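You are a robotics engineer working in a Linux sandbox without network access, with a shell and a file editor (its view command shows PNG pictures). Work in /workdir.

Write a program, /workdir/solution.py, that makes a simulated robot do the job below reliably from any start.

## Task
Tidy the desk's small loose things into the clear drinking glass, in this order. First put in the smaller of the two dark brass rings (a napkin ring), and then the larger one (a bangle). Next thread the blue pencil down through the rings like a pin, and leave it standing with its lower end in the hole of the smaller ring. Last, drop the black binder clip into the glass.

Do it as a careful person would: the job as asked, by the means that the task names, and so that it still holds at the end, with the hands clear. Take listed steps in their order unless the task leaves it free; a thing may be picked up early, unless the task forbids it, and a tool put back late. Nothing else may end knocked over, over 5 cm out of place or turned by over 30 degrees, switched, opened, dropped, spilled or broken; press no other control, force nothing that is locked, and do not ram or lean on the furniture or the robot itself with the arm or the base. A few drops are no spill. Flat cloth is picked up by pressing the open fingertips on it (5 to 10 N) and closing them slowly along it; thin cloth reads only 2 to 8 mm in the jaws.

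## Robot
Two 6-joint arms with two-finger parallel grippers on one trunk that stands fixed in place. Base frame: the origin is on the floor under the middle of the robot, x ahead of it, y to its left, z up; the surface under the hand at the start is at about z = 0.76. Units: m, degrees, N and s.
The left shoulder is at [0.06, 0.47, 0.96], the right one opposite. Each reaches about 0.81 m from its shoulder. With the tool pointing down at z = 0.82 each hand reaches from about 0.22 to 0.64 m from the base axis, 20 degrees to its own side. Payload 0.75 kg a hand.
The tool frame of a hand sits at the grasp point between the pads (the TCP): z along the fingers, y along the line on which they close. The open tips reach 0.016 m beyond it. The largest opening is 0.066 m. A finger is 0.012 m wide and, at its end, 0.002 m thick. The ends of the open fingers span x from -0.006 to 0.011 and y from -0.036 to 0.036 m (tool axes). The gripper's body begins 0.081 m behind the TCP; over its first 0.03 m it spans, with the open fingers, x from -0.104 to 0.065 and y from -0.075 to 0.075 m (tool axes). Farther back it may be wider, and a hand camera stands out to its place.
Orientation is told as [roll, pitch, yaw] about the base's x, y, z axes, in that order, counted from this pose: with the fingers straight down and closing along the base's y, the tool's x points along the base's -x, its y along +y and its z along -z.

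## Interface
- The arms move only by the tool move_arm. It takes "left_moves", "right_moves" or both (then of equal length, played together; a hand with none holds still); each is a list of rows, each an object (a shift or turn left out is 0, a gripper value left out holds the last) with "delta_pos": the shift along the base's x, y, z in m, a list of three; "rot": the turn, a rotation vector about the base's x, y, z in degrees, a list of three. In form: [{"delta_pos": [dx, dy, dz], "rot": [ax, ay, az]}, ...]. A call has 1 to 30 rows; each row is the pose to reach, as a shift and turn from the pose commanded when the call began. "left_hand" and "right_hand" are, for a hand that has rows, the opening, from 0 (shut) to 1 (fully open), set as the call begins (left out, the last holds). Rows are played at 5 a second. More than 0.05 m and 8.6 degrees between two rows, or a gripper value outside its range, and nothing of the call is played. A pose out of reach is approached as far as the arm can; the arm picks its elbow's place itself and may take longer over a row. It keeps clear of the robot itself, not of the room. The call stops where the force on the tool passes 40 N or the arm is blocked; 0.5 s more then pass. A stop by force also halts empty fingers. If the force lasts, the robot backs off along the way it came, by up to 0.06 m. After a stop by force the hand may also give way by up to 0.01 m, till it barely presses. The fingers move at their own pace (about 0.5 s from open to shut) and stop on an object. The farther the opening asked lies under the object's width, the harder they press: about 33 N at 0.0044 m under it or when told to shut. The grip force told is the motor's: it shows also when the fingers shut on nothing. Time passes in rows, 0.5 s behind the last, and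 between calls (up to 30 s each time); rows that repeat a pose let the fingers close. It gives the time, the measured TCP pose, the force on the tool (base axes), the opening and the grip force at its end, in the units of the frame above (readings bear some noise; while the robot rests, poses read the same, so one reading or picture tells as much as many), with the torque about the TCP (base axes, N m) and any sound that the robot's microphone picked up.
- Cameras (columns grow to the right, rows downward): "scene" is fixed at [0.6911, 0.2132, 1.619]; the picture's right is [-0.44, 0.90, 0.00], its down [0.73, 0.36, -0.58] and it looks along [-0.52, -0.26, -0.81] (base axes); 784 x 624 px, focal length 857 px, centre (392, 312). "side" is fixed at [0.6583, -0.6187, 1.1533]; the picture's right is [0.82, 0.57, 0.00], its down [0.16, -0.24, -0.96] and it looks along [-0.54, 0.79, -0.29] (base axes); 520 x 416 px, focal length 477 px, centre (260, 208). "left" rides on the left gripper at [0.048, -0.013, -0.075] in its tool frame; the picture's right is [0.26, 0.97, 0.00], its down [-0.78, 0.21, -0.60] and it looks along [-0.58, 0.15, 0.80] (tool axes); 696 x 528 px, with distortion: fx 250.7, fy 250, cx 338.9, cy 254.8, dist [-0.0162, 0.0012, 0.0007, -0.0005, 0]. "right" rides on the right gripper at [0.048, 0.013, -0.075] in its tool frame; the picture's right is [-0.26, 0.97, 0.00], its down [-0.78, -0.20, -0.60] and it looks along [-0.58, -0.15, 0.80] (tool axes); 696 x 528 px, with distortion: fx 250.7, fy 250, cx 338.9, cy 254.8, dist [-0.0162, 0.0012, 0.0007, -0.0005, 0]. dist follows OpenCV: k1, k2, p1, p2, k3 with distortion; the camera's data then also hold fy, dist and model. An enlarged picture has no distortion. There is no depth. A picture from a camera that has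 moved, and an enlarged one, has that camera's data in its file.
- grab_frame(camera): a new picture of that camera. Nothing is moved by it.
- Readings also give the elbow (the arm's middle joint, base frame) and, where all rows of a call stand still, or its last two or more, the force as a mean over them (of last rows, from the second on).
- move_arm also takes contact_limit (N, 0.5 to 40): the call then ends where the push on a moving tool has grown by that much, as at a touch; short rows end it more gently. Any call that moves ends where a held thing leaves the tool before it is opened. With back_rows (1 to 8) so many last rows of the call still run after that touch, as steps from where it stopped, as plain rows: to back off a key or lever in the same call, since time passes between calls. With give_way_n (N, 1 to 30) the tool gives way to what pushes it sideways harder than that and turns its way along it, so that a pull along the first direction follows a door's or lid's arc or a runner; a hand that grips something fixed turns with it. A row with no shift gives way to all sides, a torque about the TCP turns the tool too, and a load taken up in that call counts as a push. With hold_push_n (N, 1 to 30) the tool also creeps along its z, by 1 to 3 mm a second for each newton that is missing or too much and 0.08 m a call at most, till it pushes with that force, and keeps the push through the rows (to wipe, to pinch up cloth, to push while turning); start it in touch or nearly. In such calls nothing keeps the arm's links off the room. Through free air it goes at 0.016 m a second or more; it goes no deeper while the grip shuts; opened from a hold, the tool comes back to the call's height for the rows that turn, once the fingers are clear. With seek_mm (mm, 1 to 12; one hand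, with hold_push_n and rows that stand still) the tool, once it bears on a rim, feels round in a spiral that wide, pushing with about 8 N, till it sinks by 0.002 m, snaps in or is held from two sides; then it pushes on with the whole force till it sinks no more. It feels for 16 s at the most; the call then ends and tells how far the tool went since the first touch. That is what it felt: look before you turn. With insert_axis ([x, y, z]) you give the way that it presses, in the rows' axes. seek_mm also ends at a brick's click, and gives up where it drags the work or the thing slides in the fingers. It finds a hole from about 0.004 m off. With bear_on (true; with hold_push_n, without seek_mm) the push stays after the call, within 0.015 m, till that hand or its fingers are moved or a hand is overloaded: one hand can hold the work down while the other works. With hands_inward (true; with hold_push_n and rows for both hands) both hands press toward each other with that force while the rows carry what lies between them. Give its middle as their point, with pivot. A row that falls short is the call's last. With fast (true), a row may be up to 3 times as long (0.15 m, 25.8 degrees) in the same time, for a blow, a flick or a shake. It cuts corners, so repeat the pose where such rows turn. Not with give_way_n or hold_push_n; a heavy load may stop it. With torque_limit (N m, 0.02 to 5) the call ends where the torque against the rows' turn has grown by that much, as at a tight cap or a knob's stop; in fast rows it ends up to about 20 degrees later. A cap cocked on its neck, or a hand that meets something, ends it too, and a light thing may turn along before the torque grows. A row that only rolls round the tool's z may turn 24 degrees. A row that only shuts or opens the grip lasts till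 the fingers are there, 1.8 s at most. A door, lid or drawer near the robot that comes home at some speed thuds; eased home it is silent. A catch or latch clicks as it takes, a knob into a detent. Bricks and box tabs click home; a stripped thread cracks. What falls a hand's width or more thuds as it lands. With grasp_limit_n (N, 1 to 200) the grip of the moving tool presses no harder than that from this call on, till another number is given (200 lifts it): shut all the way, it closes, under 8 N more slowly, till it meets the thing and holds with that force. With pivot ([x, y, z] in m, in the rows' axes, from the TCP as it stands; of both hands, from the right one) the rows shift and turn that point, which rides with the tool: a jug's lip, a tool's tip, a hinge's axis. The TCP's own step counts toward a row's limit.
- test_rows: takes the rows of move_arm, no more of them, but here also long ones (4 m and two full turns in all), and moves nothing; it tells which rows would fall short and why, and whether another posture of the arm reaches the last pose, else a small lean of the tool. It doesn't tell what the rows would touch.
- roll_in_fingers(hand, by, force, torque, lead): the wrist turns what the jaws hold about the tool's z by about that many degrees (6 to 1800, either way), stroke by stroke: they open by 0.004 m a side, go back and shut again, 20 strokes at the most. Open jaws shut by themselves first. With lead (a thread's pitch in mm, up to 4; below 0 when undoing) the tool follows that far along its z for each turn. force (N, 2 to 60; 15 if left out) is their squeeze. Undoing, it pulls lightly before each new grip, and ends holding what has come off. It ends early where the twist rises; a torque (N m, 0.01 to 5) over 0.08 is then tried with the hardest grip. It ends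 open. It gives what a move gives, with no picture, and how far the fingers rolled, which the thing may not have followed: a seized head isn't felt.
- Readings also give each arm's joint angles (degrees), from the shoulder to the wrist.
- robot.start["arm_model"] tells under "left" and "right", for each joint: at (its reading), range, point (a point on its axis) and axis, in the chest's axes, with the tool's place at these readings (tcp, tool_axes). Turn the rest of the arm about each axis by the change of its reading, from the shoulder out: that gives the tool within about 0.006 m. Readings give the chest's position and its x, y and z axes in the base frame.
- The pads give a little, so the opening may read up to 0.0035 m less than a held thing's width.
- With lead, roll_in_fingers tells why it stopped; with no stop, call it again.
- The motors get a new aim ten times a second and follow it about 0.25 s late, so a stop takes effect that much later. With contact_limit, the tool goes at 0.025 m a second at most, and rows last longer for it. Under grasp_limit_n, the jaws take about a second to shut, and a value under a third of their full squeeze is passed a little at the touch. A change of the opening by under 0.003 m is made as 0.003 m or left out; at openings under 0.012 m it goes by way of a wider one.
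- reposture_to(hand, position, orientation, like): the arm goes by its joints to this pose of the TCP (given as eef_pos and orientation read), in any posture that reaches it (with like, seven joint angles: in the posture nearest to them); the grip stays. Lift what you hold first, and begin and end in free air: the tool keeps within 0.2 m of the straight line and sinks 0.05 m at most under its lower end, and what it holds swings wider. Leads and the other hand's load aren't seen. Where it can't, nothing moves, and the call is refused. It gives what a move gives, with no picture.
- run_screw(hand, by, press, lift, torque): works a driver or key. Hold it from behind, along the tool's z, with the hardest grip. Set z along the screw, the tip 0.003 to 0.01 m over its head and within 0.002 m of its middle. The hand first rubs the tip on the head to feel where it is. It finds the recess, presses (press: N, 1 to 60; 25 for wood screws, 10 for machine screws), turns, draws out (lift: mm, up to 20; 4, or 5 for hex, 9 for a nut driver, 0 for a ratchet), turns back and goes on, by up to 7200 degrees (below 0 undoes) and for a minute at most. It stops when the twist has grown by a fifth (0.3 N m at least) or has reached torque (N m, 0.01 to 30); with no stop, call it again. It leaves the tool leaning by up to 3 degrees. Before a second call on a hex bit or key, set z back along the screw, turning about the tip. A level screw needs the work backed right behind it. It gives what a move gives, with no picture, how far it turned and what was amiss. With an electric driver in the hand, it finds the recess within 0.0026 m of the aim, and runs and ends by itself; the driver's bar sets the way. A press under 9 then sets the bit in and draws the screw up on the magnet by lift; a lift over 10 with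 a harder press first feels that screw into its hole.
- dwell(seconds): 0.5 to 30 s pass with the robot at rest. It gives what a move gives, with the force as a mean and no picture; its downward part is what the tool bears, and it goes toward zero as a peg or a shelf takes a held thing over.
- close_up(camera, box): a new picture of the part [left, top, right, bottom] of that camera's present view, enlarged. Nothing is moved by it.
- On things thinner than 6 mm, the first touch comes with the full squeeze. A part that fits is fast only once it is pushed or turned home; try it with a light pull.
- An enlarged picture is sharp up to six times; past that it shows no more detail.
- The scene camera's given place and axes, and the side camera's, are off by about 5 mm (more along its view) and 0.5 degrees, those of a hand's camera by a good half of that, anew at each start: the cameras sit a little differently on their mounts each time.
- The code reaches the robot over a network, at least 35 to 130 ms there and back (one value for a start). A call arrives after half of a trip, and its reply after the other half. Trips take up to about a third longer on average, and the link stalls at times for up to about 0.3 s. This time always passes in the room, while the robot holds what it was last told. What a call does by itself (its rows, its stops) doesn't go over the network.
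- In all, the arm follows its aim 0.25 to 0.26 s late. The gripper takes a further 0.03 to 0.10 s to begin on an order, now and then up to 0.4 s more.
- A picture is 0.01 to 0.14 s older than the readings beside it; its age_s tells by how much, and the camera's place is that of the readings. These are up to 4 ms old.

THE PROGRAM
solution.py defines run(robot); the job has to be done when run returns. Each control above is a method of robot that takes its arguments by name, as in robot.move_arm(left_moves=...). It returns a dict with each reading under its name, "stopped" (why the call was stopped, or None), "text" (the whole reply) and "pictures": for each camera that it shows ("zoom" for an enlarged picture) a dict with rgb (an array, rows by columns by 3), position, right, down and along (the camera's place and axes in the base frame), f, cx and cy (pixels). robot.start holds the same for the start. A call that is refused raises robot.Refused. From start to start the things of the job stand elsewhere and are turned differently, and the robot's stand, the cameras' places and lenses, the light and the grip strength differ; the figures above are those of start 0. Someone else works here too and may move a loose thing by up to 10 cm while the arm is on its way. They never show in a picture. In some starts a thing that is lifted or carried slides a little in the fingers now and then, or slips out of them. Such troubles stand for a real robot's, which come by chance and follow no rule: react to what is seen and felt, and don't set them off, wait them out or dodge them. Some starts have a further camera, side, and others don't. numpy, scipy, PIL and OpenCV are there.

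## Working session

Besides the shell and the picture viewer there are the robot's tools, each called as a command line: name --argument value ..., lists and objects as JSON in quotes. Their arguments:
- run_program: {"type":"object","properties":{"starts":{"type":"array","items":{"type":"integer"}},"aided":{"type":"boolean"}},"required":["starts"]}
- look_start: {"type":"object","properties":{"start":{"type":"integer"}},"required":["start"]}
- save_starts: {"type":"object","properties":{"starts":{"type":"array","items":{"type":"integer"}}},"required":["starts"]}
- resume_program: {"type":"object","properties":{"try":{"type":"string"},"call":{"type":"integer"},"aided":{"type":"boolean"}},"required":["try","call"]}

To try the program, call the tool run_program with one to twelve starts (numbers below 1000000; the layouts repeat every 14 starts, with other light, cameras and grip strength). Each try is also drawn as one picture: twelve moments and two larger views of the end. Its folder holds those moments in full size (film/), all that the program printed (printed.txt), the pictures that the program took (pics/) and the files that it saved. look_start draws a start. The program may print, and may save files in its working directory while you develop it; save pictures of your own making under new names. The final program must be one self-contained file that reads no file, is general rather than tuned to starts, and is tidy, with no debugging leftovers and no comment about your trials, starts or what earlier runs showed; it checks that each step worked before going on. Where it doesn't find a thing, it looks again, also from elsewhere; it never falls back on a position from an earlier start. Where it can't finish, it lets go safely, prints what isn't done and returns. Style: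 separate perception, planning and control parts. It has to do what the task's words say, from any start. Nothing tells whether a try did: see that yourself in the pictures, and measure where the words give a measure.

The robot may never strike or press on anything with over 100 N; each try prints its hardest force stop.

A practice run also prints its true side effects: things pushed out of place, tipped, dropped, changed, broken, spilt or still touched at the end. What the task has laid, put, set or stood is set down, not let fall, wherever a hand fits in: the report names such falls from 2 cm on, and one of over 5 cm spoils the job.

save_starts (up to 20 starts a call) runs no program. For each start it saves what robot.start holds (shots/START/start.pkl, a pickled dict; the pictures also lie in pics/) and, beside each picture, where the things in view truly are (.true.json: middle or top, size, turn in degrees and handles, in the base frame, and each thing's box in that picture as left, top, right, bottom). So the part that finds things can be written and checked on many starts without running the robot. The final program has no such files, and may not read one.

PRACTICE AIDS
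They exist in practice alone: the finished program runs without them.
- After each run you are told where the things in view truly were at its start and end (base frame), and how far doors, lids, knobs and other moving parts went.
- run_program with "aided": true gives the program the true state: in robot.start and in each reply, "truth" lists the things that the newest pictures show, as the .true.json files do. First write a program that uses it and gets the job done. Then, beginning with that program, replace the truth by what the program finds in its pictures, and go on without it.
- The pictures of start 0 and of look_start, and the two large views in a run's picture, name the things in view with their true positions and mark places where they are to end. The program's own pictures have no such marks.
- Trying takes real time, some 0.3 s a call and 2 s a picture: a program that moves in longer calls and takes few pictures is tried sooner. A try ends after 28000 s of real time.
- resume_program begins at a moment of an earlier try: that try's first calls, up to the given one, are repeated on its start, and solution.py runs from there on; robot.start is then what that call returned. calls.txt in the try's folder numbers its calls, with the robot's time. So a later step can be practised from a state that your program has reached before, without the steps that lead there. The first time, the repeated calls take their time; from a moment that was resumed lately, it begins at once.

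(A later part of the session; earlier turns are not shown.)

```bash
cd /workdir; cat src/30_plan.py
```

```text
# ======================================================================================
# Planning
# ======================================================================================

# The jaws' opening on the way to a thing, as they hold it, and as they let it go in the glass.
FREE_GAP = {RING: 0.032, BANGLE: 0.036, PENCIL: 0.028, CLIP: 0.05}
HELD_GAP = {RING: 0.012, BANGLE: 0.012, PENCIL: 0.007, CLIP: 0.031}
DROP_GAP = {RING: 0.0175, BANGLE: 0.036, PENCIL: 0.028, CLIP: 0.039}

HIGH_LOOK, LOW_LOOK = 0.11, 0.05
SKIM = 0.0012
PENCIL_RETREAT = 0.08
YAWS = np.arange(0.0, 360.0, 10.0)

GRIPPER_BODY = np.vstack([
    grid([-0.02, 0.02], np.linspace(-0.075, 0.075, 11), [-0.072]),
    grid([-0.04, 0.0, 0.04], np.linspace(-0.075, 0.075, 7), [-0.098]),
    grid([0.045, 0.068], np.linspace(-0.035, 0.035, 5), [-0.068, -0.1]),
    [[x, y, z] for y in (-0.03, -0.01, 0.01, 0.03)
     for x, z in ((-0.065, -0.088), (-0.085, -0.095), (-0.106, -0.103), (-0.1, -0.15), (-0.06, -0.15))],
    *[circle(0.035, 8) - back * UP for back in (0.13, 0.17, 0.21)]])


def gripper_points(gap, load=None):
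    """Points of the gripper in tool axes: first its body, then its fingers, then what they hold."""
    back = np.r_[np.arange(0, 0.06, 0.005), 0.07, 0.08]
    fingers = [finger_edge(back, gap, x, y) for x in (-1, 0, 1) for y in (-1, 1)]
    return np.vstack([GRIPPER_BODY, *fingers, *(load.spine()[:1] if load else ())])


def in_room(points, pos, axes):
    """Points given in tool axes, in the room for one pose or many."""
    return pos[..., None, :] + points @ np.swapaxes(axes, -1, -2)


def arm_points(kin, pos, axes, gap):
    """Points on the gripper and the forearm, in the room for one pose or many."""
    elbow, wrist = kin.chain(kin.joints(pos, axes))[:2]
    fore = np.linspace(wrist, elbow, 12, axis=-2)
    sleeve = [fore + offset for offset in 0.03 * np.vstack([np.eye(3), -np.eye(3)])]
    return np.concatenate([in_room(gripper_points(gap), pos, axes), *sleeve], axis=-2)


def shaded(points, eye, marks):
    """For some sets of points: the share of some marks that each hides from an eye."""
    rays, lengths = unit(marks - eye), np.linalg.norm(marks - eye, axis=-1)
    along = (points - eye) @ rays.T
    aside = ((points - eye) ** 2).sum(axis=-1, keepdims=True) - along ** 2
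    return ((aside < 0.014 ** 2) & (along < lengths)).any(axis=-2).mean(axis=-1)


def strain(kin, pos, axes):
    """How near some poses are to the end of an arm's reach, its joints' stops and a straight wrist."""
    q, stretch = kin.joints(pos, axes), kin.stretch(pos, axes)
    spare = np.minimum(q - kin.limits[:, 0], kin.limits[:, 1] - q)
    shoulder, rolls = spare[..., 1], spare[..., [0, 3, 4, 5]].min(axis=-1)
    excesses = (stretch - 0.92) / 0.025, (8 - shoulder) / 4, (30 - rolls) / 15, (40 - q[..., 4]) / 12
    cost = sum(np.maximum(excess, 0) ** 2 for excess in excesses)
    return np.where((stretch < 0.98) & (shoulder > 2) & (rolls > 6) & (q[..., 4] > 20), cost, np.inf)


def in_rows(kin, path):
    """Thin out a fine path of joint angles to steps that one row of a move can take."""
    pos, axes = kin.pose(path)
    turns = Rotation.from_matrix(axes[1:] @ np.swapaxes(axes[:-1], 1, 2)).magnitude()
    steps = np.maximum(np.linalg.norm(np.diff(pos, axis=0), axis=1) / 0.025, np.degrees(turns) / 5)
    run = np.r_[0, np.cumsum(steps + 1e-6)]
    marks = np.linspace(0, run[-1], int(run[-1]) + 2)[1:]
    return np.column_stack([np.interp(marks, run, joint) for joint in path.T])


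@dataclass
class Grip:
    """A way to take a thing off the desk, with the fingertips skimming the desk.

    Pitch and roll are the tool's. The thing's point lies so many degrees round from the tool's yaw,
    and the fingers take it so far back from that point. Rings are taken by their wall.
    """
    kind: str
    pitch: float
    round: float = 0.0
    back: float = 0.0
    roll: float = 0.0

    def axes(self, yaw):
        return axis_turn(2, yaw) @ axis_turn(0, self.roll) @ tool_axes(0, self.pitch)

    def hold(self):
        """The thing in tool axes."""
        ahead, up = np.array([heading(self.round), UP]) @ self.axes(0)
        corner = abs(up[:2]) @ [0.0058, FREE_GAP[self.kind] / 2]
        over_tip = (REST_Z[self.kind] - DESK_Z - SKIM - corner) / -up[2]
        return Thing(self.kind, TIP - over_tip * UP + self.back * ahead, up if self.kind in RADIUS else ahead)

    @property
    def askew(self):
        """How far the jaws have to turn the clip as they shut."""
        return np.hypot((self.round + 90) % 180 - 90, 1.5 * self.roll) * (self.kind == CLIP)

    @property
    def serves(self):
        """Whether a thing held so can go into the glass, and not just to another place on the desk."""
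        return not self.askew and (self.kind != PENCIL or self.back >= 0.1)

    def pose(self, point, yaw):
        axes = self.axes(yaw)
        return point - axes @ self.hold().point, axes

    def yaw_for(self, thing, otherwise):
        return otherwise if self.kind in RADIUS else azimuth_of(thing.way) - self.round

    def clip_points(self):
        """Points on a held clip's surface, in tool axes."""
        body = np.vstack([CLIP_BODY * [1, share, 1] for share in (1, 0.6, 0.2)])
        wire = np.column_stack([CLIP_WIRE, np.full(len(CLIP_WIRE), -0.002)])
        wire = np.vstack([wire, (wire[1:] + wire[:-1]) / 2])
        return self.hold().point + np.vstack([body, wire]) @ axis_turn(2, self.round).T @ self.axes(0)


LEANS = [-38, -30, -20, -10, 0, 10, 20, 30, 38]
GRIPS = {
    RING: [Grip(RING, *row) for row in grid(LEANS, [-90, 90], [0.019])],
    BANGLE: [Grip(BANGLE, *row) for row in grid(LEANS, [-90, 90], [0.029])],
    PENCIL: [Grip(PENCIL, *row) for row in grid(LEANS, [0, 180], [0.035, 0.07, 0.1, 0.12, 0.14])],
    CLIP: [Grip(CLIP, *row) for row in grid(LEANS, [-22, 0, 22, 158, 180, 202], [0.001], [-11, 0, 11])],
}


@dataclass
class Pose:
    """A pose of a hand, and what it costs in effort and risk.

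    One in the glass is reached by way of stations, from which the hand looks, and then of some inward places.
    """
    pos: np.ndarray = None
    axes: np.ndarray = None
    cost: float = np.inf
    stations: list = field(default_factory=list)
    inward: np.ndarray = field(default_factory=lambda: np.zeros((0, 3)))

    def shifted(self, shift):
        return Pose(self.pos + shift, self.axes, self.cost, [pose.shifted(shift) for pose in self.stations],
                    self.inward + shift)


@dataclass
class Pick:
    """Which arm takes a thing and how; and where it sets it down, if it can't bring it into the glass that way."""
    arm: object = None
    grip: Grip = None
    yaw: float = 0.0
    cost: float = np.inf
    relay: Pose = None


def cheapest(options):
    return min(options, key=lambda option: option.cost)


class Planner:
    """Chooses grips, poses and ways for the arms."""

    RELAY_COST = 6.0
    SWAY, BERTH = 0.07, 0.011

    def __init__(self, rig, room, eyes):
        self.rig, self.room, self.eyes = rig, room, eyes
        self.scene_eye = eyes.sight("scene").position
        self.failed = []
        self.relief = self.line = None

    def review(self):
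        """Work out anew what follows from the way the things lie in the glass."""
        self.relief = self.room.relief()
        self.line = self.pencil_line() if {RING, BANGLE} <= self.room.inside else None

    def other_arm(self, arm, also=()):
        """A tree of points on the other arm, as it stands and at some further poses of its hand."""
        other = self.rig.other(arm)
        poses = [(other.pos, other.axes), *also]
        return cKDTree(np.vstack([arm_points(other.kin, *pose, other.gap) for pose in poses]))

    def room_for(self, arm, pos, axes, points, skip=None, hollow=False, wary=False, berth=0.0, also=()):
        """For some poses: the room that is left to what must not be touched, and to what had better not be.

        A wary hand keeps clear of the pencil in the glass whichever way that leans. The berth is what
        the gripper's body leaves to the glass on top of that.
        """
        placed = in_room(points, pos, axes)
        body = placed[:, :len(GRIPPER_BODY)]
        fore = np.linspace(*arm.kin.chain(arm.kin.joints(pos, axes))[:2], 6, axis=1)
        other = self.other_arm(arm, also)
        glass = self.room.from_sweep(placed) if wary else self.room.from_glass(placed, hollow, skip)
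        firm = [glass, self.room.from_stand(placed), body[..., 2] - DESK_Z - 0.004,
                other.query(placed[:, ::3], distance_upper_bound=0.08)[0] - 0.025,
                self.room.from_glass(fore) - 0.04, other.query(fore, distance_upper_bound=0.12)[0] - 0.065]
        loose = self.room.from_clutter(placed, skip)
        loose[:, :len(GRIPPER_BODY)] = np.minimum(loose, glass - berth)[:, :len(GRIPPER_BODY)]
        loose -= self.SWAY * np.linalg.norm(points - TIP, axis=1)
        return np.min([gaps.min(axis=1) for gaps in firm], axis=0), loose.min(axis=1)

    def cost(self, arm, pos, axes, gap, base=0.0, margin=0.005, load=None, **how):
        """The cost of some poses on top of a base; it is infinite for those that can't be taken."""
        cost = base + strain(arm.kin, pos, axes)
        free = np.isfinite(cost)
        if free.any():
            firm, loose = self.room_for(arm, pos[free], axes[free], gripper_points(gap, load), **how)
            cost[free] += np.where(firm > 0, 10 * np.exp(-np.abs(firm) / margin), np.inf)
            cost[free] += 6 * np.exp(-np.maximum(loose, -0.02) / 0.008)
        return cost

    # ---- Taking things off the desk

    def desk_cost(self, arm, grip, points, yaws):
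        """The cost of having the fingers on the desk at a thing, and of looking at it on the way there."""
        pos, axes = grip.pose(points, yaws)
        gap = FREE_GAP[grip.kind]
        tips = in_room(TIP + np.array([[0, -gap / 2, 0], [0, gap / 2, 0]]), pos, axes)
        over_edge = np.clip((self.room.front + 0.012 - tips[..., 0].min(axis=-1)) / 0.012, 0, 1)
        grazing = max(grip.pitch - 15, 0) / 15
        base = (grip.pitch / 35) ** 2 + (grip.askew / 15) ** 2 + grazing ** 2 + 2 * over_edge
        cost = self.cost(arm, pos, axes, gap, base, skip=grip.kind, berth=self.BERTH)
        barred = np.where(np.isfinite(cost), 0, np.inf)
        for back in (LOW_LOOK, HIGH_LOOK):
            lookout = arm.kin.within_reach(pos - back * axes[..., 2], axes)
            cost = np.maximum(cost, self.cost(arm, lookout, axes, gap, barred, skip=grip.kind, berth=self.BERTH))
        return cost

    def pick(self, kind):
        """The best way to take a thing to the glass, or else to a place from which it can be taken there."""
        thing = self.room.things[kind]
        picks, releases = [], []
        for arm in self.rig.arms.values():
            for grip in GRIPS[kind]:
                yaws = np.atleast_1d(grip.yaw_for(thing, YAWS))
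                cost = self.desk_cost(arm, grip, thing.point, yaws)
                for tried in self.failed:
                    if tried.arm is arm and tried.grip.kind == kind:
                        apart = (yaws - tried.yaw + 180) % 360 - 180
                        cost = cost + 3 * np.exp(-(apart / 30) ** 2 - ((grip.pitch - tried.grip.pitch) / 15) ** 2)
                picks.append(Pick(arm, grip, yaws[np.argmin(cost)], cost.min()))
                releases.append(self.release(arm, grip).cost if grip.serves else np.inf)
        direct = cheapest(replace(pick, cost=pick.cost + release) for pick, release in zip(picks, releases))
        if direct.cost < min(releases) + self.RELAY_COST + 2:
            return direct
        return cheapest([direct, self.relay(kind, picks, releases)])

    def free_places(self, kind):
        """Places on the desk with room for a thing, and how it is turned at each."""
        room = self.room
        rows = grid(np.arange(0.26, 0.6, 0.04), np.arange(-0.24, 0.25, 0.04), [REST_Z[kind]], np.arange(0, 360, 30))
        points, turns = rows[:, :3], rows[:, 3]
        shape = Thing(kind, np.zeros(3), UP if kind in RADIUS else heading(0)).spine()[0]
        spines = in_room(shape, points, axis_turn(2, turns))
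        gaps = [room.from_clutter(spines, kind), room.from_glass(spines) - 0.01, spines[..., 0] - room.front,
                *[other.distance(spines) for other in room.lookalikes]]
        free = np.min(gaps, axis=(0, 2)) > 0.025
        return points[free], turns[free]

    def resting_place(self, arm, grip):
        """A pose near by in which to set down what a hand holds."""
        points, turns = self.free_places(grip.kind)
        cost = self.desk_cost(arm, grip, points, turns - grip.round) + np.linalg.norm(points - arm.pos, axis=1) / 0.1
        return cheapest([Pose()] + [Pose(*grip.pose(points[i], turns[i] - grip.round), cost[i]) for i in np.argsort(cost)[:1]])

    def relay(self, kind, picks, releases):
        """The best pick that only moves a thing to a free place on the desk."""
        points, turns = self.free_places(kind)
        onward = np.full(len(points), np.inf)
        for index in np.argsort(releases)[:10]:
            arm, grip = picks[index].arm, picks[index].grip
            onward = np.minimum(onward, releases[index] + self.desk_cost(arm, grip, points, turns - grip.round))
        if kind in RADIUS:
            onward = np.array([onward[(points == point).all(axis=1)].min() for point in points])
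        best = np.argsort(onward)[:120]
        options = [Pick()]
        for pick in sorted(picks, key=lambda pick: pick.cost)[:10 if len(best) else 0]:
            yaws = turns[best] - pick.grip.round
            cost = onward[best] + self.desk_cost(pick.arm, pick.grip, points[best], yaws)
            chosen = np.argmin(cost)
            options.append(replace(pick, cost=pick.cost + cost[chosen] + self.RELAY_COST,
                                   relay=Pose(*pick.grip.pose(points[best][chosen], yaws[chosen]))))
        return cheapest(options)

    # ---- Letting things go in the glass

    def release(self, arm, grip):
        """The best pose in which to let go of a thing in the glass."""
        ways = {RING: self.ring_releases, BANGLE: self.bangle_releases,
                PENCIL: self.pencil_releases, CLIP: self.clip_releases}
        pos, axes, cost = ways[grip.kind](arm, grip)
        return self.entry(arm, pos[:, None], axes, cost, HELD_GAP[grip.kind], grip.hold())

    def entry(self, arm, inward, axes, cost, gap, load=None):
        """Of some ways into the glass, the one that is best together with its stations."""
        best = np.argsort(cost)[:40]
        inward, axes, cost = inward[best], axes[best], cost[best]
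        stations = self.stations(arm, inward[:, 0], axes, load)
        cost = cost + 0.5 * np.max([self.cost(arm, *station, gap, load=load, hollow=True, skip=load and load.kind)
                                    for station in stations], axis=0)
        if len(stations) > 1:
            rim = self.room.things[GLASS].point + circle(RADIUS[GLASS], 48)
            seen = self.eyes.sight(arm.side, gap, load).shows((rim - stations[-1][0][:, None]) @ axes).mean(axis=1)
            cost = cost + (np.maximum(0.5 - seen, 0) / 0.06) ** 2
        best = np.argmin(cost)
        stations = [Pose(places[best], turns[best]) for places, turns in stations]
        return Pose(inward[best, -1], axes[best], cost[best], stations, inward[best])

    def stations(self, arm, pos, axes, load):
        """The poses on the way to some poses in the glass: two that look down at it, and one right over it."""
        glass = self.room.things[GLASS].point
        centres, radius = load.spine() if load else (TIP[None], 2 * TUBE)

        def over(places, turns, clearance):
            lowest = (centres @ np.swapaxes(turns, 1, 2))[..., 2].min(axis=1) - radius
            return at_height(places, np.maximum(places[:, 2], glass[2] + clearance - lowest))

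        if load and load.kind == PENCIL:
            return [(over(pos, axes, 0.055), axes)]
        to_eye = axes @ unit([0.13, 0, -1])
        steep = turn(unit(np.cross(to_eye, UP)) * np.maximum(np.degrees(np.arccos(to_eye[:, 2:])) - 45, 0)) @ axes
        lookouts = [over(glass - steep @ [0.022, 0, back], steep, 0.025) for back in (0.12, 0.08)]
        return [(arm.kin.within_reach(places, steep), steep) for places in lookouts] + [(over(pos, axes, 0.012), axes)]

    def lowered(self, arm, grip, axes, point, base):
        """Poses that bring a held thing straight down to some points in the glass, and their cost."""
        pos = point - axes @ grip.hold().point
        return pos, axes, self.cost(arm, pos, axes, DROP_GAP[grip.kind], base, margin=0.002, skip=grip.kind, hollow=True)

    def ring_releases(self, arm, grip):
        """The napkin ring goes in as deep as the fingers fit; it hangs aslant, so that they stand in the middle."""
        yaw, pitch, depth = grid(YAWS, [-10, 0, 10], [0.028, 0.032, 0.036]).T
        axes = turn(17 * heading(yaw + grip.round + 90)) @ tool_axes(yaw, grip.pitch + pitch)
        point = at_height(self.room.things[GLASS].point + 0.003 * heading(yaw + grip.round), RIM_Z - depth)
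        return self.lowered(arm, grip, axes, point, (pitch / 8) ** 2 + (0.036 - depth) / 0.002)

    def bangle_releases(self, arm, grip):
        """The bangle is as wide as the glass, and goes in at a slant, so that the outer finger stays over the rim."""
        yaw, askew = grid(YAWS, [-40, -20, 0, 20, 40]).T
        axes = turn(34 * heading(yaw + grip.round + 90 + askew)) @ tool_axes(yaw, grip.pitch)
        return self.lowered(arm, grip, axes, at_height(self.room.things[GLASS].point, RIM_Z - 0.01), (askew / 30) ** 2)

    def pushing(self, arm, kind):
        """The way on which shut fingertips push the bangle's high side round and down, or the clip through it."""
        things = self.room.things
        centre = at_height(things[GLASS].point, things[BANGLE].point[2])
        high = -unit(things[BANGLE if kind == BANGLE else PENCIL].way * LEVEL)
        if kind == BANGLE:
            slants = np.radians(np.linspace(angle_between(things[BANGLE].way, UP) + 27, 22, 5))[:, None]
            tips = centre + 0.028 * np.cos(slants) * high + 0.027 * np.sin(slants) * UP
        else:
            tips = np.linspace(things[CLIP].point + 0.045 * UP, (at_height(things[CLIP].point, centre[2]) + centre) / 2, 5)
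        yaw, lean = grid(YAWS, [4, 12, 20]).T
        axes = turn(lean[:, None] * np.cross(high, UP)) @ tool_axes(yaw, 0)
        inward = tips - (axes @ TIP)[:, None]
        base = ((lean - 10) / 10) ** 2 + (heading(yaw + 90) @ high) ** 2
        cost = self.cost(arm, inward[:, -1], axes, 0.0, base, margin=0.002, skip=BANGLE, hollow=True)
        return self.entry(arm, inward, axes, cost, 0.0)

    def pencil_line(self):
        """The pencil as it is to be let go: in the napkin ring, clear of the bangle, and leaning away from the clip."""
        ring, bangle = self.room.things[RING], self.room.things[BANGLE]
        leans = grid(np.arange(-24, 25, 2), np.arange(-24, 25, 2))
        ways = -tipped(leans)[..., 2]
        shafts = ring.point - np.linspace(0.012, 0.1, 30)[:, None, None] * ways
        spare = self.room.from_glass(shafts, hollow=True, skip=PENCIL).min(axis=0) - 0.004
        crossings = ring.point + ways * ((bangle.point - ring.point) @ bangle.way / (ways @ bangle.way))[:, None]
        spare[np.linalg.norm(crossings - bangle.point, axis=1) > RADIUS[BANGLE]] = -1
        to_clip = unit((self.room.things.get(CLIP, ring).point - ring.point) * LEVEL)
        best = np.argmax(np.minimum(spare, 0.011) - 0.000008 * (leans ** 2).sum(axis=1) + 0.007 * ways @ to_clip)
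        return Thing(PENCIL, ring.point, ways[best], spare[best])

    def pencil_releases(self, arm, grip):
        """The pencil is held on its line from the side, so that the scene camera still sees it."""
        hold = grip.hold()
        axes = aimed(tool_axes(YAWS, grip.pitch + (90 if grip.round else -90)), hold.way, self.line.way)
        pos = self.line.point - axes @ hold.point
        hidden = [shaded(arm_points(arm.kin, pos + rise * UP, axes, HELD_GAP[PENCIL]), self.scene_eye, self.marks())
                  for rise in (0.0, 0.06, 0.13)]
        base = 10 * np.mean(hidden, axis=0) + ((grip.back - 0.12) / 0.03) ** 2
        costs = [self.cost(arm, pos - back * axes[..., 2], axes, DROP_GAP[PENCIL], base, margin=0.008, skip=PENCIL)
                 for back in (0.0, PENCIL_RETREAT)]
        return pos, axes, np.max(costs, axis=0)

    def clip_releases(self, arm, grip):
        """The clip is dropped where its middle falls farthest before it meets the bangle or the pencil."""
        glass = self.room.things[GLASS].point
        upright = np.array([grip.pitch - 90, grip.pitch + 90])
        yaw, pitch = grid(YAWS, np.add.outer(upright, np.arange(-60, 61, 10)).ravel()).T
        yaw, pitch = yaw[abs(pitch) < 65], pitch[abs(pitch) < 65]
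        shifts = grid(np.arange(-4, 5) * 0.003, np.arange(-4, 5) * 0.003, [0])
        points = (grip.clip_points() - grip.hold().point) @ np.swapaxes(tool_axes(yaw, pitch), 1, 2)
        cells = (points[:, None] + shifts[:, None])[..., 1::-1] / 0.001 + 60
        landings = (lookup(self.relief, cells, RIM_Z) - points[:, None, :, 2:]).max(axis=2)
        best = np.argmin(landings.mean(axis=-1), axis=1)
        landing = landings[np.arange(len(best)), best]
        index, rise = grid(np.arange(len(best)), [-0.006, 0.002, 0.012]).T
        index = index.astype(int)
        z = np.maximum(RIM_Z + rise, landing[index].max(axis=1))
        aslant = abs(pitch[index, None] - upright).min(axis=1)
        middle = landing.mean(axis=1) + 0.016 * (tool_axes(yaw, pitch) @ grip.hold().way)[:, 2]
        base = (middle[index] - 0.808) / 0.008 + (z - RIM_Z) / 0.01 + (aslant / 18) ** 2
        return self.lowered(arm, grip, tool_axes(yaw[index], pitch[index]), at_height(glass + shifts[best[index]], z), base)

    # ---- Looking and travelling

    def marks(self):
        """Points on the glass's rim and axis, which a camera has to see to tell what goes on there."""
        glass = self.room.things[GLASS]
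        return np.vstack([glass.spine()[0][::2], glass.point + np.linspace(-0.075, 0.03, 8)[:, None] * UP])

    def viewpoint(self, arm, unlike, also=()):
        """A pose from which a hand's camera looks down at the glass, from another side than some eyes do."""
        sight, glass = self.eyes.sight(arm.side), self.room.things[GLASS].point
        marks = np.vstack([self.marks(), glass + np.linspace(0.04, 0.12, 6)[:, None] * UP])
        azimuth, elevation, distance, lift, aside = grid(np.arange(0, 360, 15), [32, 42, 52], [0.19, 0.23, 0.28],
                                                         [14, 28, 42], [-25, 0, 25]).T
        eyes = glass + 0.01 * UP - distance[:, None] * tool_axes(azimuth, 90 - elevation)[..., 2]
        axes = tool_axes(azimuth + aside, 90 - elevation - lift)
        pos = eyes - axes @ sight.position
        missed = 1 - sight.shows((marks - pos[:, None]) @ axes).mean(axis=1)
        base = np.where(missed < 0.4, 15 * missed, np.inf) + (distance - 0.19) / 0.06 + (aside / 35) ** 2
        for eye in unlike:
            base = base + 8 * (heading(azimuth) @ unit((glass - eye) * LEVEL)) ** 2
        cost = self.cost(arm, pos, axes, FULL_GAP, base, margin=0.018, wary=True, also=also)
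        best, other = np.argsort(cost)[:200], self.other_arm(arm, also).data
        cost = (cost[best] + [15 * shaded(other, eye, marks) for eye in eyes[best]]
                + 15 * shaded(arm_points(arm.kin, pos[best], axes[best], FULL_GAP), self.scene_eye, marks))
        best = best[np.argmin(cost)]
        return Pose(pos[best], axes[best], cost.min())

    def route(self, arm, pos, axes, gap, load=None, lowest=0.0):
        """Rows of joint angles to a pose: up as far as need be, across by the joints, and down; or None."""
        kin = arm.kin
        points, skip = gripper_points(max(gap, arm.gap), load), load and load.kind
        routes = []
        for height in np.unique(np.maximum([0.0, 0.88, 0.92, 0.96, 1.0, 1.05, 1.1], lowest)):
            rise, sink = (kin.joints(kin.within_reach(at_height(p, np.linspace(p[2], max(p[2], height), 20)), a), a)
                          for p, a in (kin.pose(arm.q), (pos, axes)))
            rise, sink = (np.clip(part, kin.limits[:, 0] + 4, kin.limits[:, 1] - 4) for part in (rise, sink))
            cross = np.linspace(rise[-1], sink[-1], 60)
            at, turned = kin.pose(cross)
            over_desk = in_room(points, at, turned)[..., 2].min(axis=1) - DESK_Z
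            spaces = np.min([over_desk, *self.room_for(arm, at, turned, points, skip, wary=skip != PENCIL)], axis=0)
            space = spaces.min() - min(spaces[0] - 0.001, 0)
            routes.append((space, np.vstack([arm.q, rise, cross, sink[::-1]])))
            if space > (0.035 if load else 0.025):
                break
        space, path = max(routes, key=lambda route: route[0])
        return in_rows(kin, path) if space > 0 else None
```

```bash
cd /workdir; cat src/25_room.py src/27_watch.py
```

```text
# ======================================================================================
# Perception: the cameras together, and the room
# ======================================================================================

WORK_CENTRE, WORK_HALF = np.array([0.44, 0.03, DESK_Z]), (0.25, 0.36)
SURE = {RING: 0.5, BANGLE: 0.5, GLASS: 0.42, PENCIL: 0.45, CLIP: 0.47}
IN_GLASS = {RING: 0.38, BANGLE: 0.33, PENCIL: 0.3, CLIP: 0.3}


@dataclass
class Shot:
    """A picture as the robot gives it; for a hand's camera, with that hand's readings."""
    camera: str
    view: View
    pos: np.ndarray
    axes: np.ndarray = None
    gap: float = None


def agreed(sightings):
    """Of the sightings of one kind of thing, those about the place that most of them name."""
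    def about(thing):
        return [(shot, other) for shot, other in sightings if norm((other.point - thing.point)[:2]) < 0.05]

    return max((about(thing) for _, thing in sightings), key=lambda group: sum(t.score ** 3 for _, t in group), default=[])


def register(sightings, hands):
    """The turn and shift of each camera, and the places of the things, that bring all sightings into agreement."""
    cameras = sorted({shot.camera for shot, _ in sightings})
    kinds = sorted({thing.kind for _, thing in sightings})
    doubts = np.array([[3.5] * 3 + [0.004] * 3 if camera in hands else [0.5] * 3 + [0.007] * 3 for camera in cameras])
    rough = np.array([np.mean([t.point[:2] for _, t in sightings if t.kind == kind], axis=0) for kind in kinds])

    def unpack(x):
        errors = x[:doubts.size].reshape(doubts.shape) * doubts
        places = rough + 0.01 * x[doubts.size:].reshape(rough.shape)
        return ({camera: (turn(error[:3]), error[3:]) for camera, error in zip(cameras, errors)},
                {kind: np.append(place, REST_Z[kind]) for kind, place in zip(kinds, places)})

    def misfit(x):
        errors, places = unpack(x)
        rows = [x[:doubts.size]]
        for shot, thing in sightings:
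            spin, shift = errors[shot.camera]
            miss = (places[thing.kind] - shift - shot.pos) @ spin + shot.pos - thing.point
            ray = thing.point - shot.view.position
            along = miss @ unit(ray)
            sideways = 0.002 if thing.kind in RADIUS else 0.004
            rows.append(np.r_[(miss - along * unit(ray)) / sideways,
                              along / (0.002 + 0.02 * norm(ray)) * (thing.kind in RADIUS)])
        return np.concatenate(rows)

    return unpack(least_squares(misfit, np.zeros(doubts.size + rough.size), loss="soft_l1").x)


class Eyes:
    """Takes pictures, and knows how far each camera lies off its given place."""

    def __init__(self, rig):
        self.rig = rig
        pictures = {camera: rig.reading["pictures"][camera] for camera in ("scene", *rig.arms)}
        self.gains = {camera: white_balance(picture["rgb"]) for camera, picture in pictures.items()}
        self.mounts = {side: np.zeros(3) for side in rig.arms}
        self.errors = {camera: (np.eye(3), np.zeros(3)) for camera in pictures}
        self.first = [self.wrap(camera, picture) for camera, picture in pictures.items()]

    def wrap(self, camera, picture):
        view = View(picture, self.gains[camera])
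        arm = self.rig.arms.get(camera)
        return Shot(camera, view, *arm.told_pose, arm.gap) if arm else Shot(camera, view, view.position)

    def shoot(self, camera):
        return self.wrap(camera, self.rig.robot.grab_frame(camera=camera)["pictures"][camera])

    def mounted(self, shot):
        """A shot with a hand's camera put where it truly sits on the hand."""
        if shot.camera not in self.mounts:
            return shot
        view = shot.view.moved(shot.axes @ self.mounts[shot.camera])
        hide_fingers(view, shot.pos, shot.axes, shot.gap)
        return replace(shot, view=view)

    def corrected(self, shot):
        spin, shift = self.errors[shot.camera]
        return self.mounted(shot).view.moved(shift, spin, shot.pos)

    def sight(self, camera, gap=FULL_GAP, load=None):
        """What a camera takes in; for a hand's, in tool axes and past the fingers and their load."""
        shot = next(shot for shot in self.first if shot.camera == camera)
        if camera not in self.mounts:
            return self.corrected(shot)
        view = self.mounted(replace(shot, gap=gap)).view.moved(-shot.pos, shot.axes.T, shot.pos)
        if load:
            hide_thing(view, load)
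        return view

    def look(self, camera, points=None):
        """A new view; if some points are given, it is enlarged so as just to show them."""
        if points is None:
            return self.corrected(self.shoot(camera))
        arm, sight = self.rig.arms.get(camera), self.sight(camera)
        pixels = sight.project((points - arm.pos) @ arm.axes if arm else points)
        size = np.array(sight.clear.shape[::-1])
        box = np.r_[np.clip(pixels.min(axis=0), 0, size - 80), np.clip(pixels.max(axis=0), 80, size)]
        reply = self.rig.robot.close_up(camera=camera, box=box.astype(int).tolist())
        return self.corrected(self.wrap(camera, reply["pictures"]["zoom"]))

    def calibrate(self, shots):
        """Find the cameras' errors from pictures that were taken with the fingers open."""
        for side in self.mounts:
            self.mounts[side] = fit_mount([shot for shot in shots if shot.camera == side])
        shots = [self.mounted(shot) for shot in shots]
        sightings = []
        for kind in SURE:
            sightings += agreed([(shot, thing) for shot in shots
                                 for thing in find_things(shot.view, kind, WORK_CENTRE, WORK_HALF)[:1]
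                                 if thing.score > SURE[kind] + (0.1 if kind == PENCIL else 0.03)])
        if not sightings:
            return {}
        errors, places = register(sightings, self.mounts)
        self.errors.update(errors)
        for side, arm in self.rig.arms.items():
            arm.kin.skew, arm.kin.offset = self.errors[side]
        best = {thing.kind: (shot, thing) for shot, thing in sorted(sightings, key=lambda pair: pair[1].score)}
        return {kind: replace(thing, point=places[kind], way=UP if kind in RADIUS else
                              heading(azimuth_of(self.errors[shot.camera][0] @ thing.way)))
                for kind, (shot, thing) in best.items()}


def on_plane(view, point, z):
    """Where the line of sight through a point meets a level plane."""
    ray = point - view.position
    return view.position + ray * (z - view.position[2]) / ray[2]


def spot(view, kind, centre=WORK_CENTRE, half=WORK_HALF, least=0.75, way=None, demand=1.0):
    """The thing of some kind that a view shows at rest on the desk, or None.

    A weaker match will do for one that points the way it is known to.
    """
    for thing in find_things(view, kind, centre, half, least)[:1]:
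        familiar = kind not in RADIUS and way is not None and angle_between(thing.way, way) < 15
        if thing.score > SURE[kind] * (0.6 if familiar else demand):
            near = norm(thing.point - view.position) < 0.25
            return thing if near else replace(thing, point=on_plane(view, thing.point, REST_Z[kind]))
    return None


def from_corner(out, over):
    """The distance to a block, from how far out of its side and how far over its top a point is."""
    return np.where((out > 0) & (over > 0), np.hypot(out, over), np.maximum(out, over))


class Room:
    """The things, and the clutter that the hands have to keep clear of.

    The desk is trusted to reach no nearer to the robot than the nearest thing on it.
    """

    CELL = 0.008
    LOW, HIGH = np.array([0.19, -0.5, DESK_Z + 0.004]), np.array([0.8, 0.55, DESK_Z + 0.27])
    PAPER_TOP, CLUTTER_TOP, BACK = DESK_Z + 0.05, DESK_Z + 0.135, 0.65
    STAND_FRONT, STAND_TOP = 0.18, 0.832

    def __init__(self, views, things):
        self.things = things
        self.inside = set()
        self.lookalikes = [other for view in views for other in find_things(view, CLIP, WORK_CENTRE, WORK_HALF)
                           if CLIP in things and other.score > 0.37
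                           and min(thing.distance(other.point) for thing in things.values()) > 0.03]
        depths = np.concatenate([thing.spine()[0][:, 0] for thing in things.values()])
        self.front, self.back = depths.min(), depths.max() + 0.12
        ticks = [np.arange(low, high, self.CELL) for low, high in zip(self.LOW, self.HIGH)]
        cells = grid(*ticks).reshape(*map(len, ticks), 3)
        filled = (cells[..., 2] < self.CLUTTER_TOP) | (cells[..., 0] > self.BACK)
        pale, shown = 0, 0
        for view in views:
            wood, paper = self.surfaces(view)
            filled &= lookup(wood, view.project(cells)) < 0.5
            pale = pale + lookup(paper, view.project(cells[:, :, 2]))
            shown = shown + view.shows(cells[:, :, 2])
        paper = ndimage.binary_opening(pale > 0.4 * shown + 0.1, np.ones((8, 8)))
        filled &= ~(ndimage.binary_dilation(paper, iterations=5)[..., None] & (cells[..., 2] > self.PAPER_TOP))
        filled = np.logical_and.accumulate(filled, axis=2)
        filled &= ndimage.binary_opening(filled[..., 0], np.ones((2, 2)))[..., None]
        self.distance = self.CELL * (ndimage.distance_transform_edt(~filled) - ndimage.distance_transform_edt(filled))

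    def surfaces(self, view):
        """Which pixels of a view show bare wood or one of the things, and which show paper."""
        red, green, blue = np.moveaxis(np.log(blur(view.rgb, 1.0) + 4), -1, 0)
        redness, light = red - blue, (red + green + blue) / 3
        sample = (view.clear > 0) & (redness > 0.15)
        if sample.sum() < 500:
            return 0 * view.clear, 0 * view.clear
        wood = (red - green > max(0.3 * np.median((red - green)[sample]), 0.07)).astype(np.float32)
        paper = (light > np.median(light[sample]) + 0.5) * (1 - wood)
        for thing in self.things.values():
            centres, radius = thing.spine()
            if thing.kind == GLASS:
                centres = np.vstack([centres, centres - [0, 0, RIM_Z - DESK_Z]])
            balls = centres[:, None] + (radius + 0.006) * np.vstack([circle(1.0, 8), UP])
            cv2.fillConvexPoly(wood, cv2.convexHull(view.project(balls.reshape(-1, 3)).astype(np.int32)), 1)
        return cv2.erode(wood * view.clear, np.ones((3, 3))), paper * view.clear

    def mistakes(self, thing):
        """Whether a sighting is likely of some other small black thing, which was there beside the clip."""
        near = any(norm(thing.point - other.point) < 0.035 for other in self.lookalikes)
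        return thing.kind == CLIP and thing.score < 0.56 and near

    def from_clutter(self, points, skip=None):
        """The distance to where clutter may be and to the things on the desk; it is negative inside."""
        inside = np.clip(points, self.LOW, self.HIGH - self.CELL)
        index = np.round((inside - self.LOW) / self.CELL).astype(int)
        distance = self.distance[index[..., 0], index[..., 1], index[..., 2]] + np.linalg.norm(points - inside, axis=-1)
        loose = [thing for kind, thing in self.things.items() if kind not in self.inside | {GLASS, skip}]
        return np.min([distance - self.CELL, self.back - points[..., 0]] + [t.distance(points) for t in loose], axis=0)

    def from_glass(self, points, hollow=False, skip=None):
        """The distance to the glass with all that is in it; to its wall and each thing, if it is taken as hollow.

        What lies under the pencil counts as filled, since a hand could not rise from there.
        """
        out = np.linalg.norm((points - self.things[GLASS].point)[..., :2], axis=-1) - 0.038
        over = points[..., 2] - RIM_Z
        if hollow:
            distance = np.hypot(out - 0.055 * np.minimum(over, 0), np.maximum(over, 0)) - 0.002
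        else:
            distance = from_corner(out, over) - 0.002
        if BANGLE in self.inside - {skip}:
            distance = np.minimum(distance, self.things[BANGLE].distance(points))
        if PENCIL in self.inside - {skip}:
            tip, up = self.things[PENCIL].point, -self.things[PENCIL].way
            along = np.clip((points - tip) @ (up * LEVEL) / max(up @ (up * LEVEL), 1e-4), 0, PENCIL_LENGTH)
            raised = at_height(points, np.maximum(points[..., 2], tip[2] + along * up[2]))
            distance = np.minimum(distance, self.things[PENCIL].distance(raised))
        return distance

    def from_sweep(self, points):
        """The distance to all the space into which the pencil may lean, unless it is known to lie on the desk."""
        if PENCIL in self.things and PENCIL not in self.inside:
            return self.from_glass(points)
        out = np.linalg.norm((points - self.things[GLASS].point)[..., :2], axis=-1) - 0.07
        return from_corner(out, points[..., 2] - FLOOR_Z - PENCIL_LENGTH)

    def from_stand(self, points):
        return from_corner(points[..., 0] - self.STAND_FRONT, points[..., 2] - self.STAND_TOP)

    def relief(self):
        """The heights at which something that falls into the glass is stopped, for a narrow and a wide margin.

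        It is a map of 1 mm cells, with the glass's axis in the middle.
        """
        steps = np.arange(-60, 61) * 0.001
        places = grid(steps, steps).reshape(len(steps), len(steps), 2)
        layers = []
        for margin in (0.0005, 0.003):
            top = np.where(np.linalg.norm(places, axis=-1) > 0.035 - margin, RIM_Z + margin, FLOOR_Z + 2 * TUBE)
            for kind in self.inside - {RING}:
                centres, radius = self.things[kind].spine()
                centres = np.vstack([centres, centres[:1]]) if kind in RADIUS else centres
                for centre in np.linspace(centres[:-1], centres[1:], 5).reshape(-1, 3):
                    bulge = (radius + margin) ** 2 - ((places + (self.things[GLASS].point - centre)[:2]) ** 2).sum(-1)
                    top = np.where(bulge > 0, np.maximum(top, centre[2] + np.sqrt(np.abs(bulge))), top)
            layers.append(top)
        return np.stack(layers, axis=-1).astype(np.float32)

    def follow_glass(self, glass):
        """Take a new place of the glass, with all that is in it; gives how far that is from the old one."""
        shift = (glass.point - self.things[GLASS].point) * LEVEL
        for kind in self.inside | {GLASS}:
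            self.things[kind] = replace(self.things[kind], point=self.things[kind].point + shift)
        return norm(shift)


class Watch:
    """Keeps the room's things up to date from new pictures."""

    def __init__(self, eyes, room):
        self.eyes, self.room = eyes, room

    def glance(self, camera="scene", held=None):
        """Follow whatever has moved on the desk, as far as a camera shows it; a kind that is held isn't sought."""
        view = self.eyes.look(camera)
        self.glass_moved(view)
        for kind in [kind for kind in SURE if kind not in self.room.inside | {GLASS, held}]:
            known = self.room.things.get(kind)
            thing = known and spot(view, kind, known.middle(), (0.025, 0.025)) or spot(view, kind)
            if not thing or known and known.apart(thing) < 0.012:
                continue
            if not (self.behind_glass(view, thing) or self.room.mistakes(thing)):
                self.room.things[kind] = thing

    def glass_moved(self, view=None):
        """Follow the glass if the scene camera, or a given view, shows it elsewhere; tells whether that is far."""
        view, known = view or self.eyes.look("scene"), self.room.things[GLASS]
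        glass = spot(view, GLASS, known.point, (0.025, 0.025)) or spot(view, GLASS, demand=1.15)
        return glass is not None and known.apart(glass) > 0.006 and self.room.follow_glass(glass) > 0.03

    def behind_glass(self, view, thing):
        """Whether a thing that seems to lie on the desk may be in the glass instead."""
        centres = thing.spine()[0]
        rays = np.linspace(centres, [on_plane(view, centre, RIM_Z) for centre in centres], 10)
        return (self.room.from_glass(rays).min(axis=0) < 0).mean() > 0.25

    def thing(self, side, kind):
        """The thing that a hand is over, from that hand's camera; or None."""
        known = self.room.things[kind]
        view = self.eyes.look(side)
        thing = spot(view, kind, known.middle(), (0.03, 0.03), 0.5, known.way)
        if thing is None:
            thing = spot(view, kind, known.middle(), (0.13, 0.13))
            return None if thing is None or self.room.mistakes(thing) else thing
        return thing

    def glass(self, side, load, higher):
        """The glass, from the camera of a hand over it, to which it may seem higher than it is; or None.

        A weak match will do where no other is found.
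        """
        view = self.eyes.look(side)
        if load:
            hide_thing(view, load)
        search = partial(spot, view.moved(-higher * UP), GLASS, self.room.things[GLASS].point)
        glass = search((0.025, 0.025), 0.4) or search((0.13, 0.13)) or search((0.025, 0.025), 0.4, demand=0.85)
        return glass and replace(glass, point=glass.point + higher * UP)

    def aligned(self, camera, kinds, top):
        """A list of one enlarged view of the glass and some height over it; it is empty if the glass isn't seen.

        The view is brought into agreement with the glass and with some kinds of ring in it.
        """
        glass, reach = self.room.things[GLASS], 0.02 if camera == "scene" else 0.035
        rings = [self.room.things[kind] for kind in kinds if kind in self.room.inside]
        box = glass.point + np.vstack([circle(0.04 + reach, 8) + height * UP for height in (-0.08, top)])
        view, match = align(self.eyes.look(camera, box), glass, rings, reach)
        return [view] if match > (0.36, 0.3, 0.27)[len(rings)] else []

    def in_glass(self, views, kind):
        """Note how some views show a thing in the glass or on its mouth, if they do."""
        rim = self.room.things[GLASS].point
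        floor = rim + (FLOOR_Z - REST_Z[GLASS]) * UP
        if kind == RING:
            sideways = np.arange(-2, 3) * 0.004
            thing = fit_ring(views, Thing(kind, floor + TUBE * UP), (sideways, sideways, [0, 0.008, 0.016]),
                             np.arange(-60, 61, 20))
        elif kind == BANGLE:
            thing = fit_ring(views, Thing(kind, rim), ([0], [0], np.arange(-0.03, 0.011, 0.004)), np.arange(-80, 81, 10))
        elif kind == PENCIL:
            thing = fit_standing_pencil(views, floor)
        else:
            thing = fit_dark_lump(views, kind, floor)
        if thing.score > IN_GLASS[kind] and norm((thing.point - rim)[:2]) < RADIUS[GLASS]:
            self.room.things[kind] = thing
            self.room.inside.add(kind)
```

```bash
cd /workdir; cat dev/tail.py; cat dev/lg.sh; cat dev/rec.py; ls runs/026_start44; cat runs/026_start44/printed.txt
```

```text
# ---- development only
import pickle, time, traceback
np.set_printoptions(precision=4, suppress=True, linewidth=200)
_log = open('log.txt', 'w'); _rec = []; _truth = {}; _job = [None]; _others = {}
_KIND = {'napkin ring': RING, 'brass bangle': BANGLE, 'tumbler': GLASS, 'pencil': PENCIL, 'binder clip': CLIP}
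_print = print
def print(*a):
    _print(*a); _say('PRINT', *a)
def _yp(axes):
    yaw = azimuth_of(axes[:, 1]) - 90
    return f'yaw {yaw % 360:.0f} p {np.degrees(np.arctan2(axes[:, 2] @ heading(yaw), -axes[2, 2])):.0f}'
def _f(x):
    if isinstance(x, Thing): return f'<{x.kind[:6]} {x.point.round(4)} {x.way.round(2)} s{x.score:.2f}>'
    if isinstance(x, Arm): return x.side
    if isinstance(x, Grip): return f'G({x.kind[:6]} p{x.pitch:.0f} r{x.round:.0f} b{x.back} l{x.roll:.0f})'
    if isinstance(x, Pick): return f'Pick({x.arm and x.arm.side} {_f(x.grip)} yaw {x.yaw:.0f} c{x.cost:.1f} relay {_f(x.relay)})'
    if isinstance(x, Pose): return f'Pose({_f(x.pos)} {_f(x.axes)} c{x.cost:.1f})'
    if isinstance(x, View): return 'view'
    if isinstance(x, np.ndarray): return _yp(x) if x.shape == (3, 3) else str(x.round(4)) if x.size < 7 else f'arr{x.shape}'
    if isinstance(x, (list, tuple)): return '[' + ' '.join(map(_f, x)) + ']'
    if isinstance(x, float): return f'{x:.4f}'
    return str(x)[:60]
def _say(*a):
    j = _job[0]
    _print(f'{j.rig.reading["clock"]:6.1f}' if j else '', *a, file=_log, flush=True)
def _wrap(owner, name, state=False, top=False):
    g = globals()
    fn = g[name] if owner is None else getattr(owner, name)
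    def w(*a, **k):
        if top and _depth[0]: return fn(*a, **k)
        _depth[0] += owner is Planner
        try: r = fn(*a, **k)
        except Exception as e:
            _say(name, '!!', type(e).__name__, e); raise
        finally: _depth[0] -= owner is Planner
        arm = next((x.arm if isinstance(x, Pick) else x for x in a if isinstance(x, (Arm, Pick))), None)
        _say(name, _f([x for x in a[owner is not None:] if not isinstance(x, (View, list))]), '->', _f(r), f'| {arm.pos.round(4)} gap {arm.gap:.4f} F {np.round(arm.read("wrist_force"))}' if state and arm else '')
        return r
    if owner is None: g[name] = w
    else: setattr(owner, name, w)
_depth = [0]
for _n in ('pick', 'release', 'viewpoint', 'pushing', 'pencil_line'): _wrap(Planner, _n, top=True)
for _n in ('travel', 'set_down', 'hover', 'push_down', 'thread', 'put_in', 'take', 'two_views'): _wrap(Hands, _n, state=True)
for _n in ('bring', 'inspect'): _wrap(Job, _n)
for _n in ('trim', 'grip', 'feel'): _wrap(Arm, _n, state=True)
_drive = Arm.drive
def _newdrive(self, aims, gap=None):
    _drive(self, aims, gap)
    if self.pos[2] < 0.80 or (self.gap < 0.002 and self.pos[2] < 0.89): _say('   low', self.pos.round(4), 'F', np.round(self.read('wrist_force')), 'lag', (self.command - self.q).round(2), 'slack', self.slack.round(1))
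Arm.drive = _newdrive
for _n in ('thing', 'glass', 'glance', 'glass_moved'): _wrap(Watch, _n)
for _n in ('fit_ring', 'fit_upright_pencil', 'fit_standing_pencil', 'fit_dark_lump'): _wrap(None, _n)
_align = align
def align(view, *a):
    v, m = _align(view, *a); g = a[0].point
    _say('align', f'{m:.2f}', 'shift', (1000 * (view.position + view.axes @ v.axes.T @ (g - v.position) - g)).round(1), 'tilt', turn_between(view.axes, v.axes).round(1), f'grain {1000 * v.grain(g):.2f}')
    _rec[-1] = _rec[-1][:5] + ((v.position, v.axes, m),)
    return v, m
_look = Eyes.look
def _keep(self, camera, points=None):
    v = _look(self, camera, points); _rec.append((camera, _job[0].rig.reading['clock'], v, dict(_truth), dict(_job[0].room.things) if _job[0].room else {}, None))
    _say('  pic', len(_rec) - 1, camera, 'call', _job[0].rig.robot.n); return v
Eyes.look = _keep
class _Robot:
    def __init__(s, r): s.r = r; s.start = r.start; s.Refused = r.Refused; s.n = 0; s.odd = None
    def move_arm(s, **k):
        s.n += 1; r = s.r.move_arm(**k)
        if r['stopped']: _say('STOPPED call', s.n, r['stopped'])
        odd = [l for l in r['text'].split('\n') if l and not l.startswith(('left_', 'right_', 'clock', 'chest', 'truth', 'truly'))]
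        if odd and odd != s.odd: _say('TEXT', str(odd)[:300])
        s.odd = odd
        return r
    def grab_frame(s, **k): return s.seen(s.r.grab_frame(**k))
    def close_up(s, **k): return s.seen(s.r.close_up(**k))
    def seen(s, r):
        s.n += 1
        for t in r.get('truth') or []:
            if t['name'] in _KIND:
                new = (t['centre'], t['yaw'], t['tilt'])
                if _truth.get(t['name']) != new: _say('  TRUE', t['name'], *new)
                _truth[t['name']] = new
            elif 'centre' in t:
                old = _others.setdefault(t['name'], [])
                if all(norm(np.subtract(t['centre'], c)) > 0.0015 for c in old):
                    if old and _job[0] and getattr(_job[0], 'room', None): _say('  OTHER', t['name'], t['centre'], t.get('tilt'))
                    old.append(t['centre'])
        return r
_init = Job.__init__
def _newinit(self, robot):
    self.rig = Rig(robot); self.room = None; _job[0] = self; _init(self, robot)
Job.__init__ = _newinit
_run = run
def run(robot):
    t0 = time.process_time()
    try: _run(_Robot(robot))
    except Exception: _say(traceback.format_exc()); _print(traceback.format_exc()[-600:])
    j = _job[0]
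    if j and j.room: _say('END', _f(list(j.room.things.values())), j.room.inside, "cpu", round(time.process_time() - t0), "MB", __import__("resource").getrusage(0).ru_maxrss // 1024, "lookalikes", len(j.room.lookalikes))
    out = []
    for cam, t, v, tr, th, al in _rec:
        d = dict(v.__dict__); g = j.eyes.gains[cam]
        d['rgb'] = cv2.imencode('.png', np.clip(np.round(v.rgb / g), 0, 255).astype(np.uint8))[1]; d['clear'] = cv2.imencode('.png', v.clear.astype(np.uint8))[1]
        out.append(dict(al=al, cam=cam, t=t, view=d, gains=g, truth=tr, things={k: (x.point, x.way) for k, x in th.items()}))
    pickle.dump(out, open('rec.pkl', 'wb'))
#!/bin/sh
# lg.sh RUN FROM TO : filtered log between two clock times
awk -v a=${2:-0} -v b=${3:-9999} '$1+0>=a && $1+0<=b' /workdir/runs/$1/log.txt | grep -v -e 'joints allow' -e ' trim ' -e '  low ' -e 'zzzz' | grep -v -e "${X:-zzzz}" | sed 's/ -> None//; s/\] \+/] /g; s/  \+/ /g' | cut -c1-${W:-170}
exec(open('/workdir/dev/env.py').read())
def rec(run):
    R=pickle.load(open(glob.glob(f'/workdir/runs/{run}*/rec.pkl')[0],'rb'))
    for r in R:
        v=View.__new__(View); v.__dict__.update(r['view']); r['raw']=cv2.imdecode(v.rgb,1); v.rgb=r['raw']*r['gains']; v.clear=cv2.imdecode(v.clear,0).astype(np.float32); r['view']=v
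        r['things']={k:Thing(k,*x) for k,x in r['things'].items()}
    return R
def crop(r,centre=None,half=0.08,draw=(),size=400,gain=1.0):
    v=r['view']; c=r['things'][GLASS].point if centre is None else centre
    p=v.project(c); h=half/v.grain(c)*(1.0 if r['cam'] in('scene','side') else 1.15); k=size/2/h
    im=cv2.warpAffine(np.clip(r['raw']*gain,0,255).astype(np.uint8),np.array([[k,0,size/2-k*p[0]],[0,k,size/2-k*p[1]]]),(size,size),flags=cv2.INTER_CUBIC)
    for t in draw:
        for q in v.project(t.spine()[0] if isinstance(t,Thing) else t): cv2.circle(im,tuple(((q-p)*k+size/2).round().astype(int).tolist()),1,(0,255,0),-1)
    return im
if __name__=='__main__':
    R=rec(sys.argv[1]); ims=[]
    for i in map(int,sys.argv[2:]):
        r=R[i]; im=r['raw'].copy() if r['cam']!='scene' else crop(r,half=0.12,size=528); im=np.clip(im*1.4,0,255).astype(np.uint8); cv2.putText(im,f"{i} {r['cam']}",(5,22),0,0.8,(255,255,0),2); ims.append(im)
    sheet(ims,'/workdir/v/a.png',min(len(ims),3),520)
calls.txt
film.png
log.txt
printed.txt
rec.pkl
solution.py
the binder clip is not where it was
the fingers missed the binder clip
```

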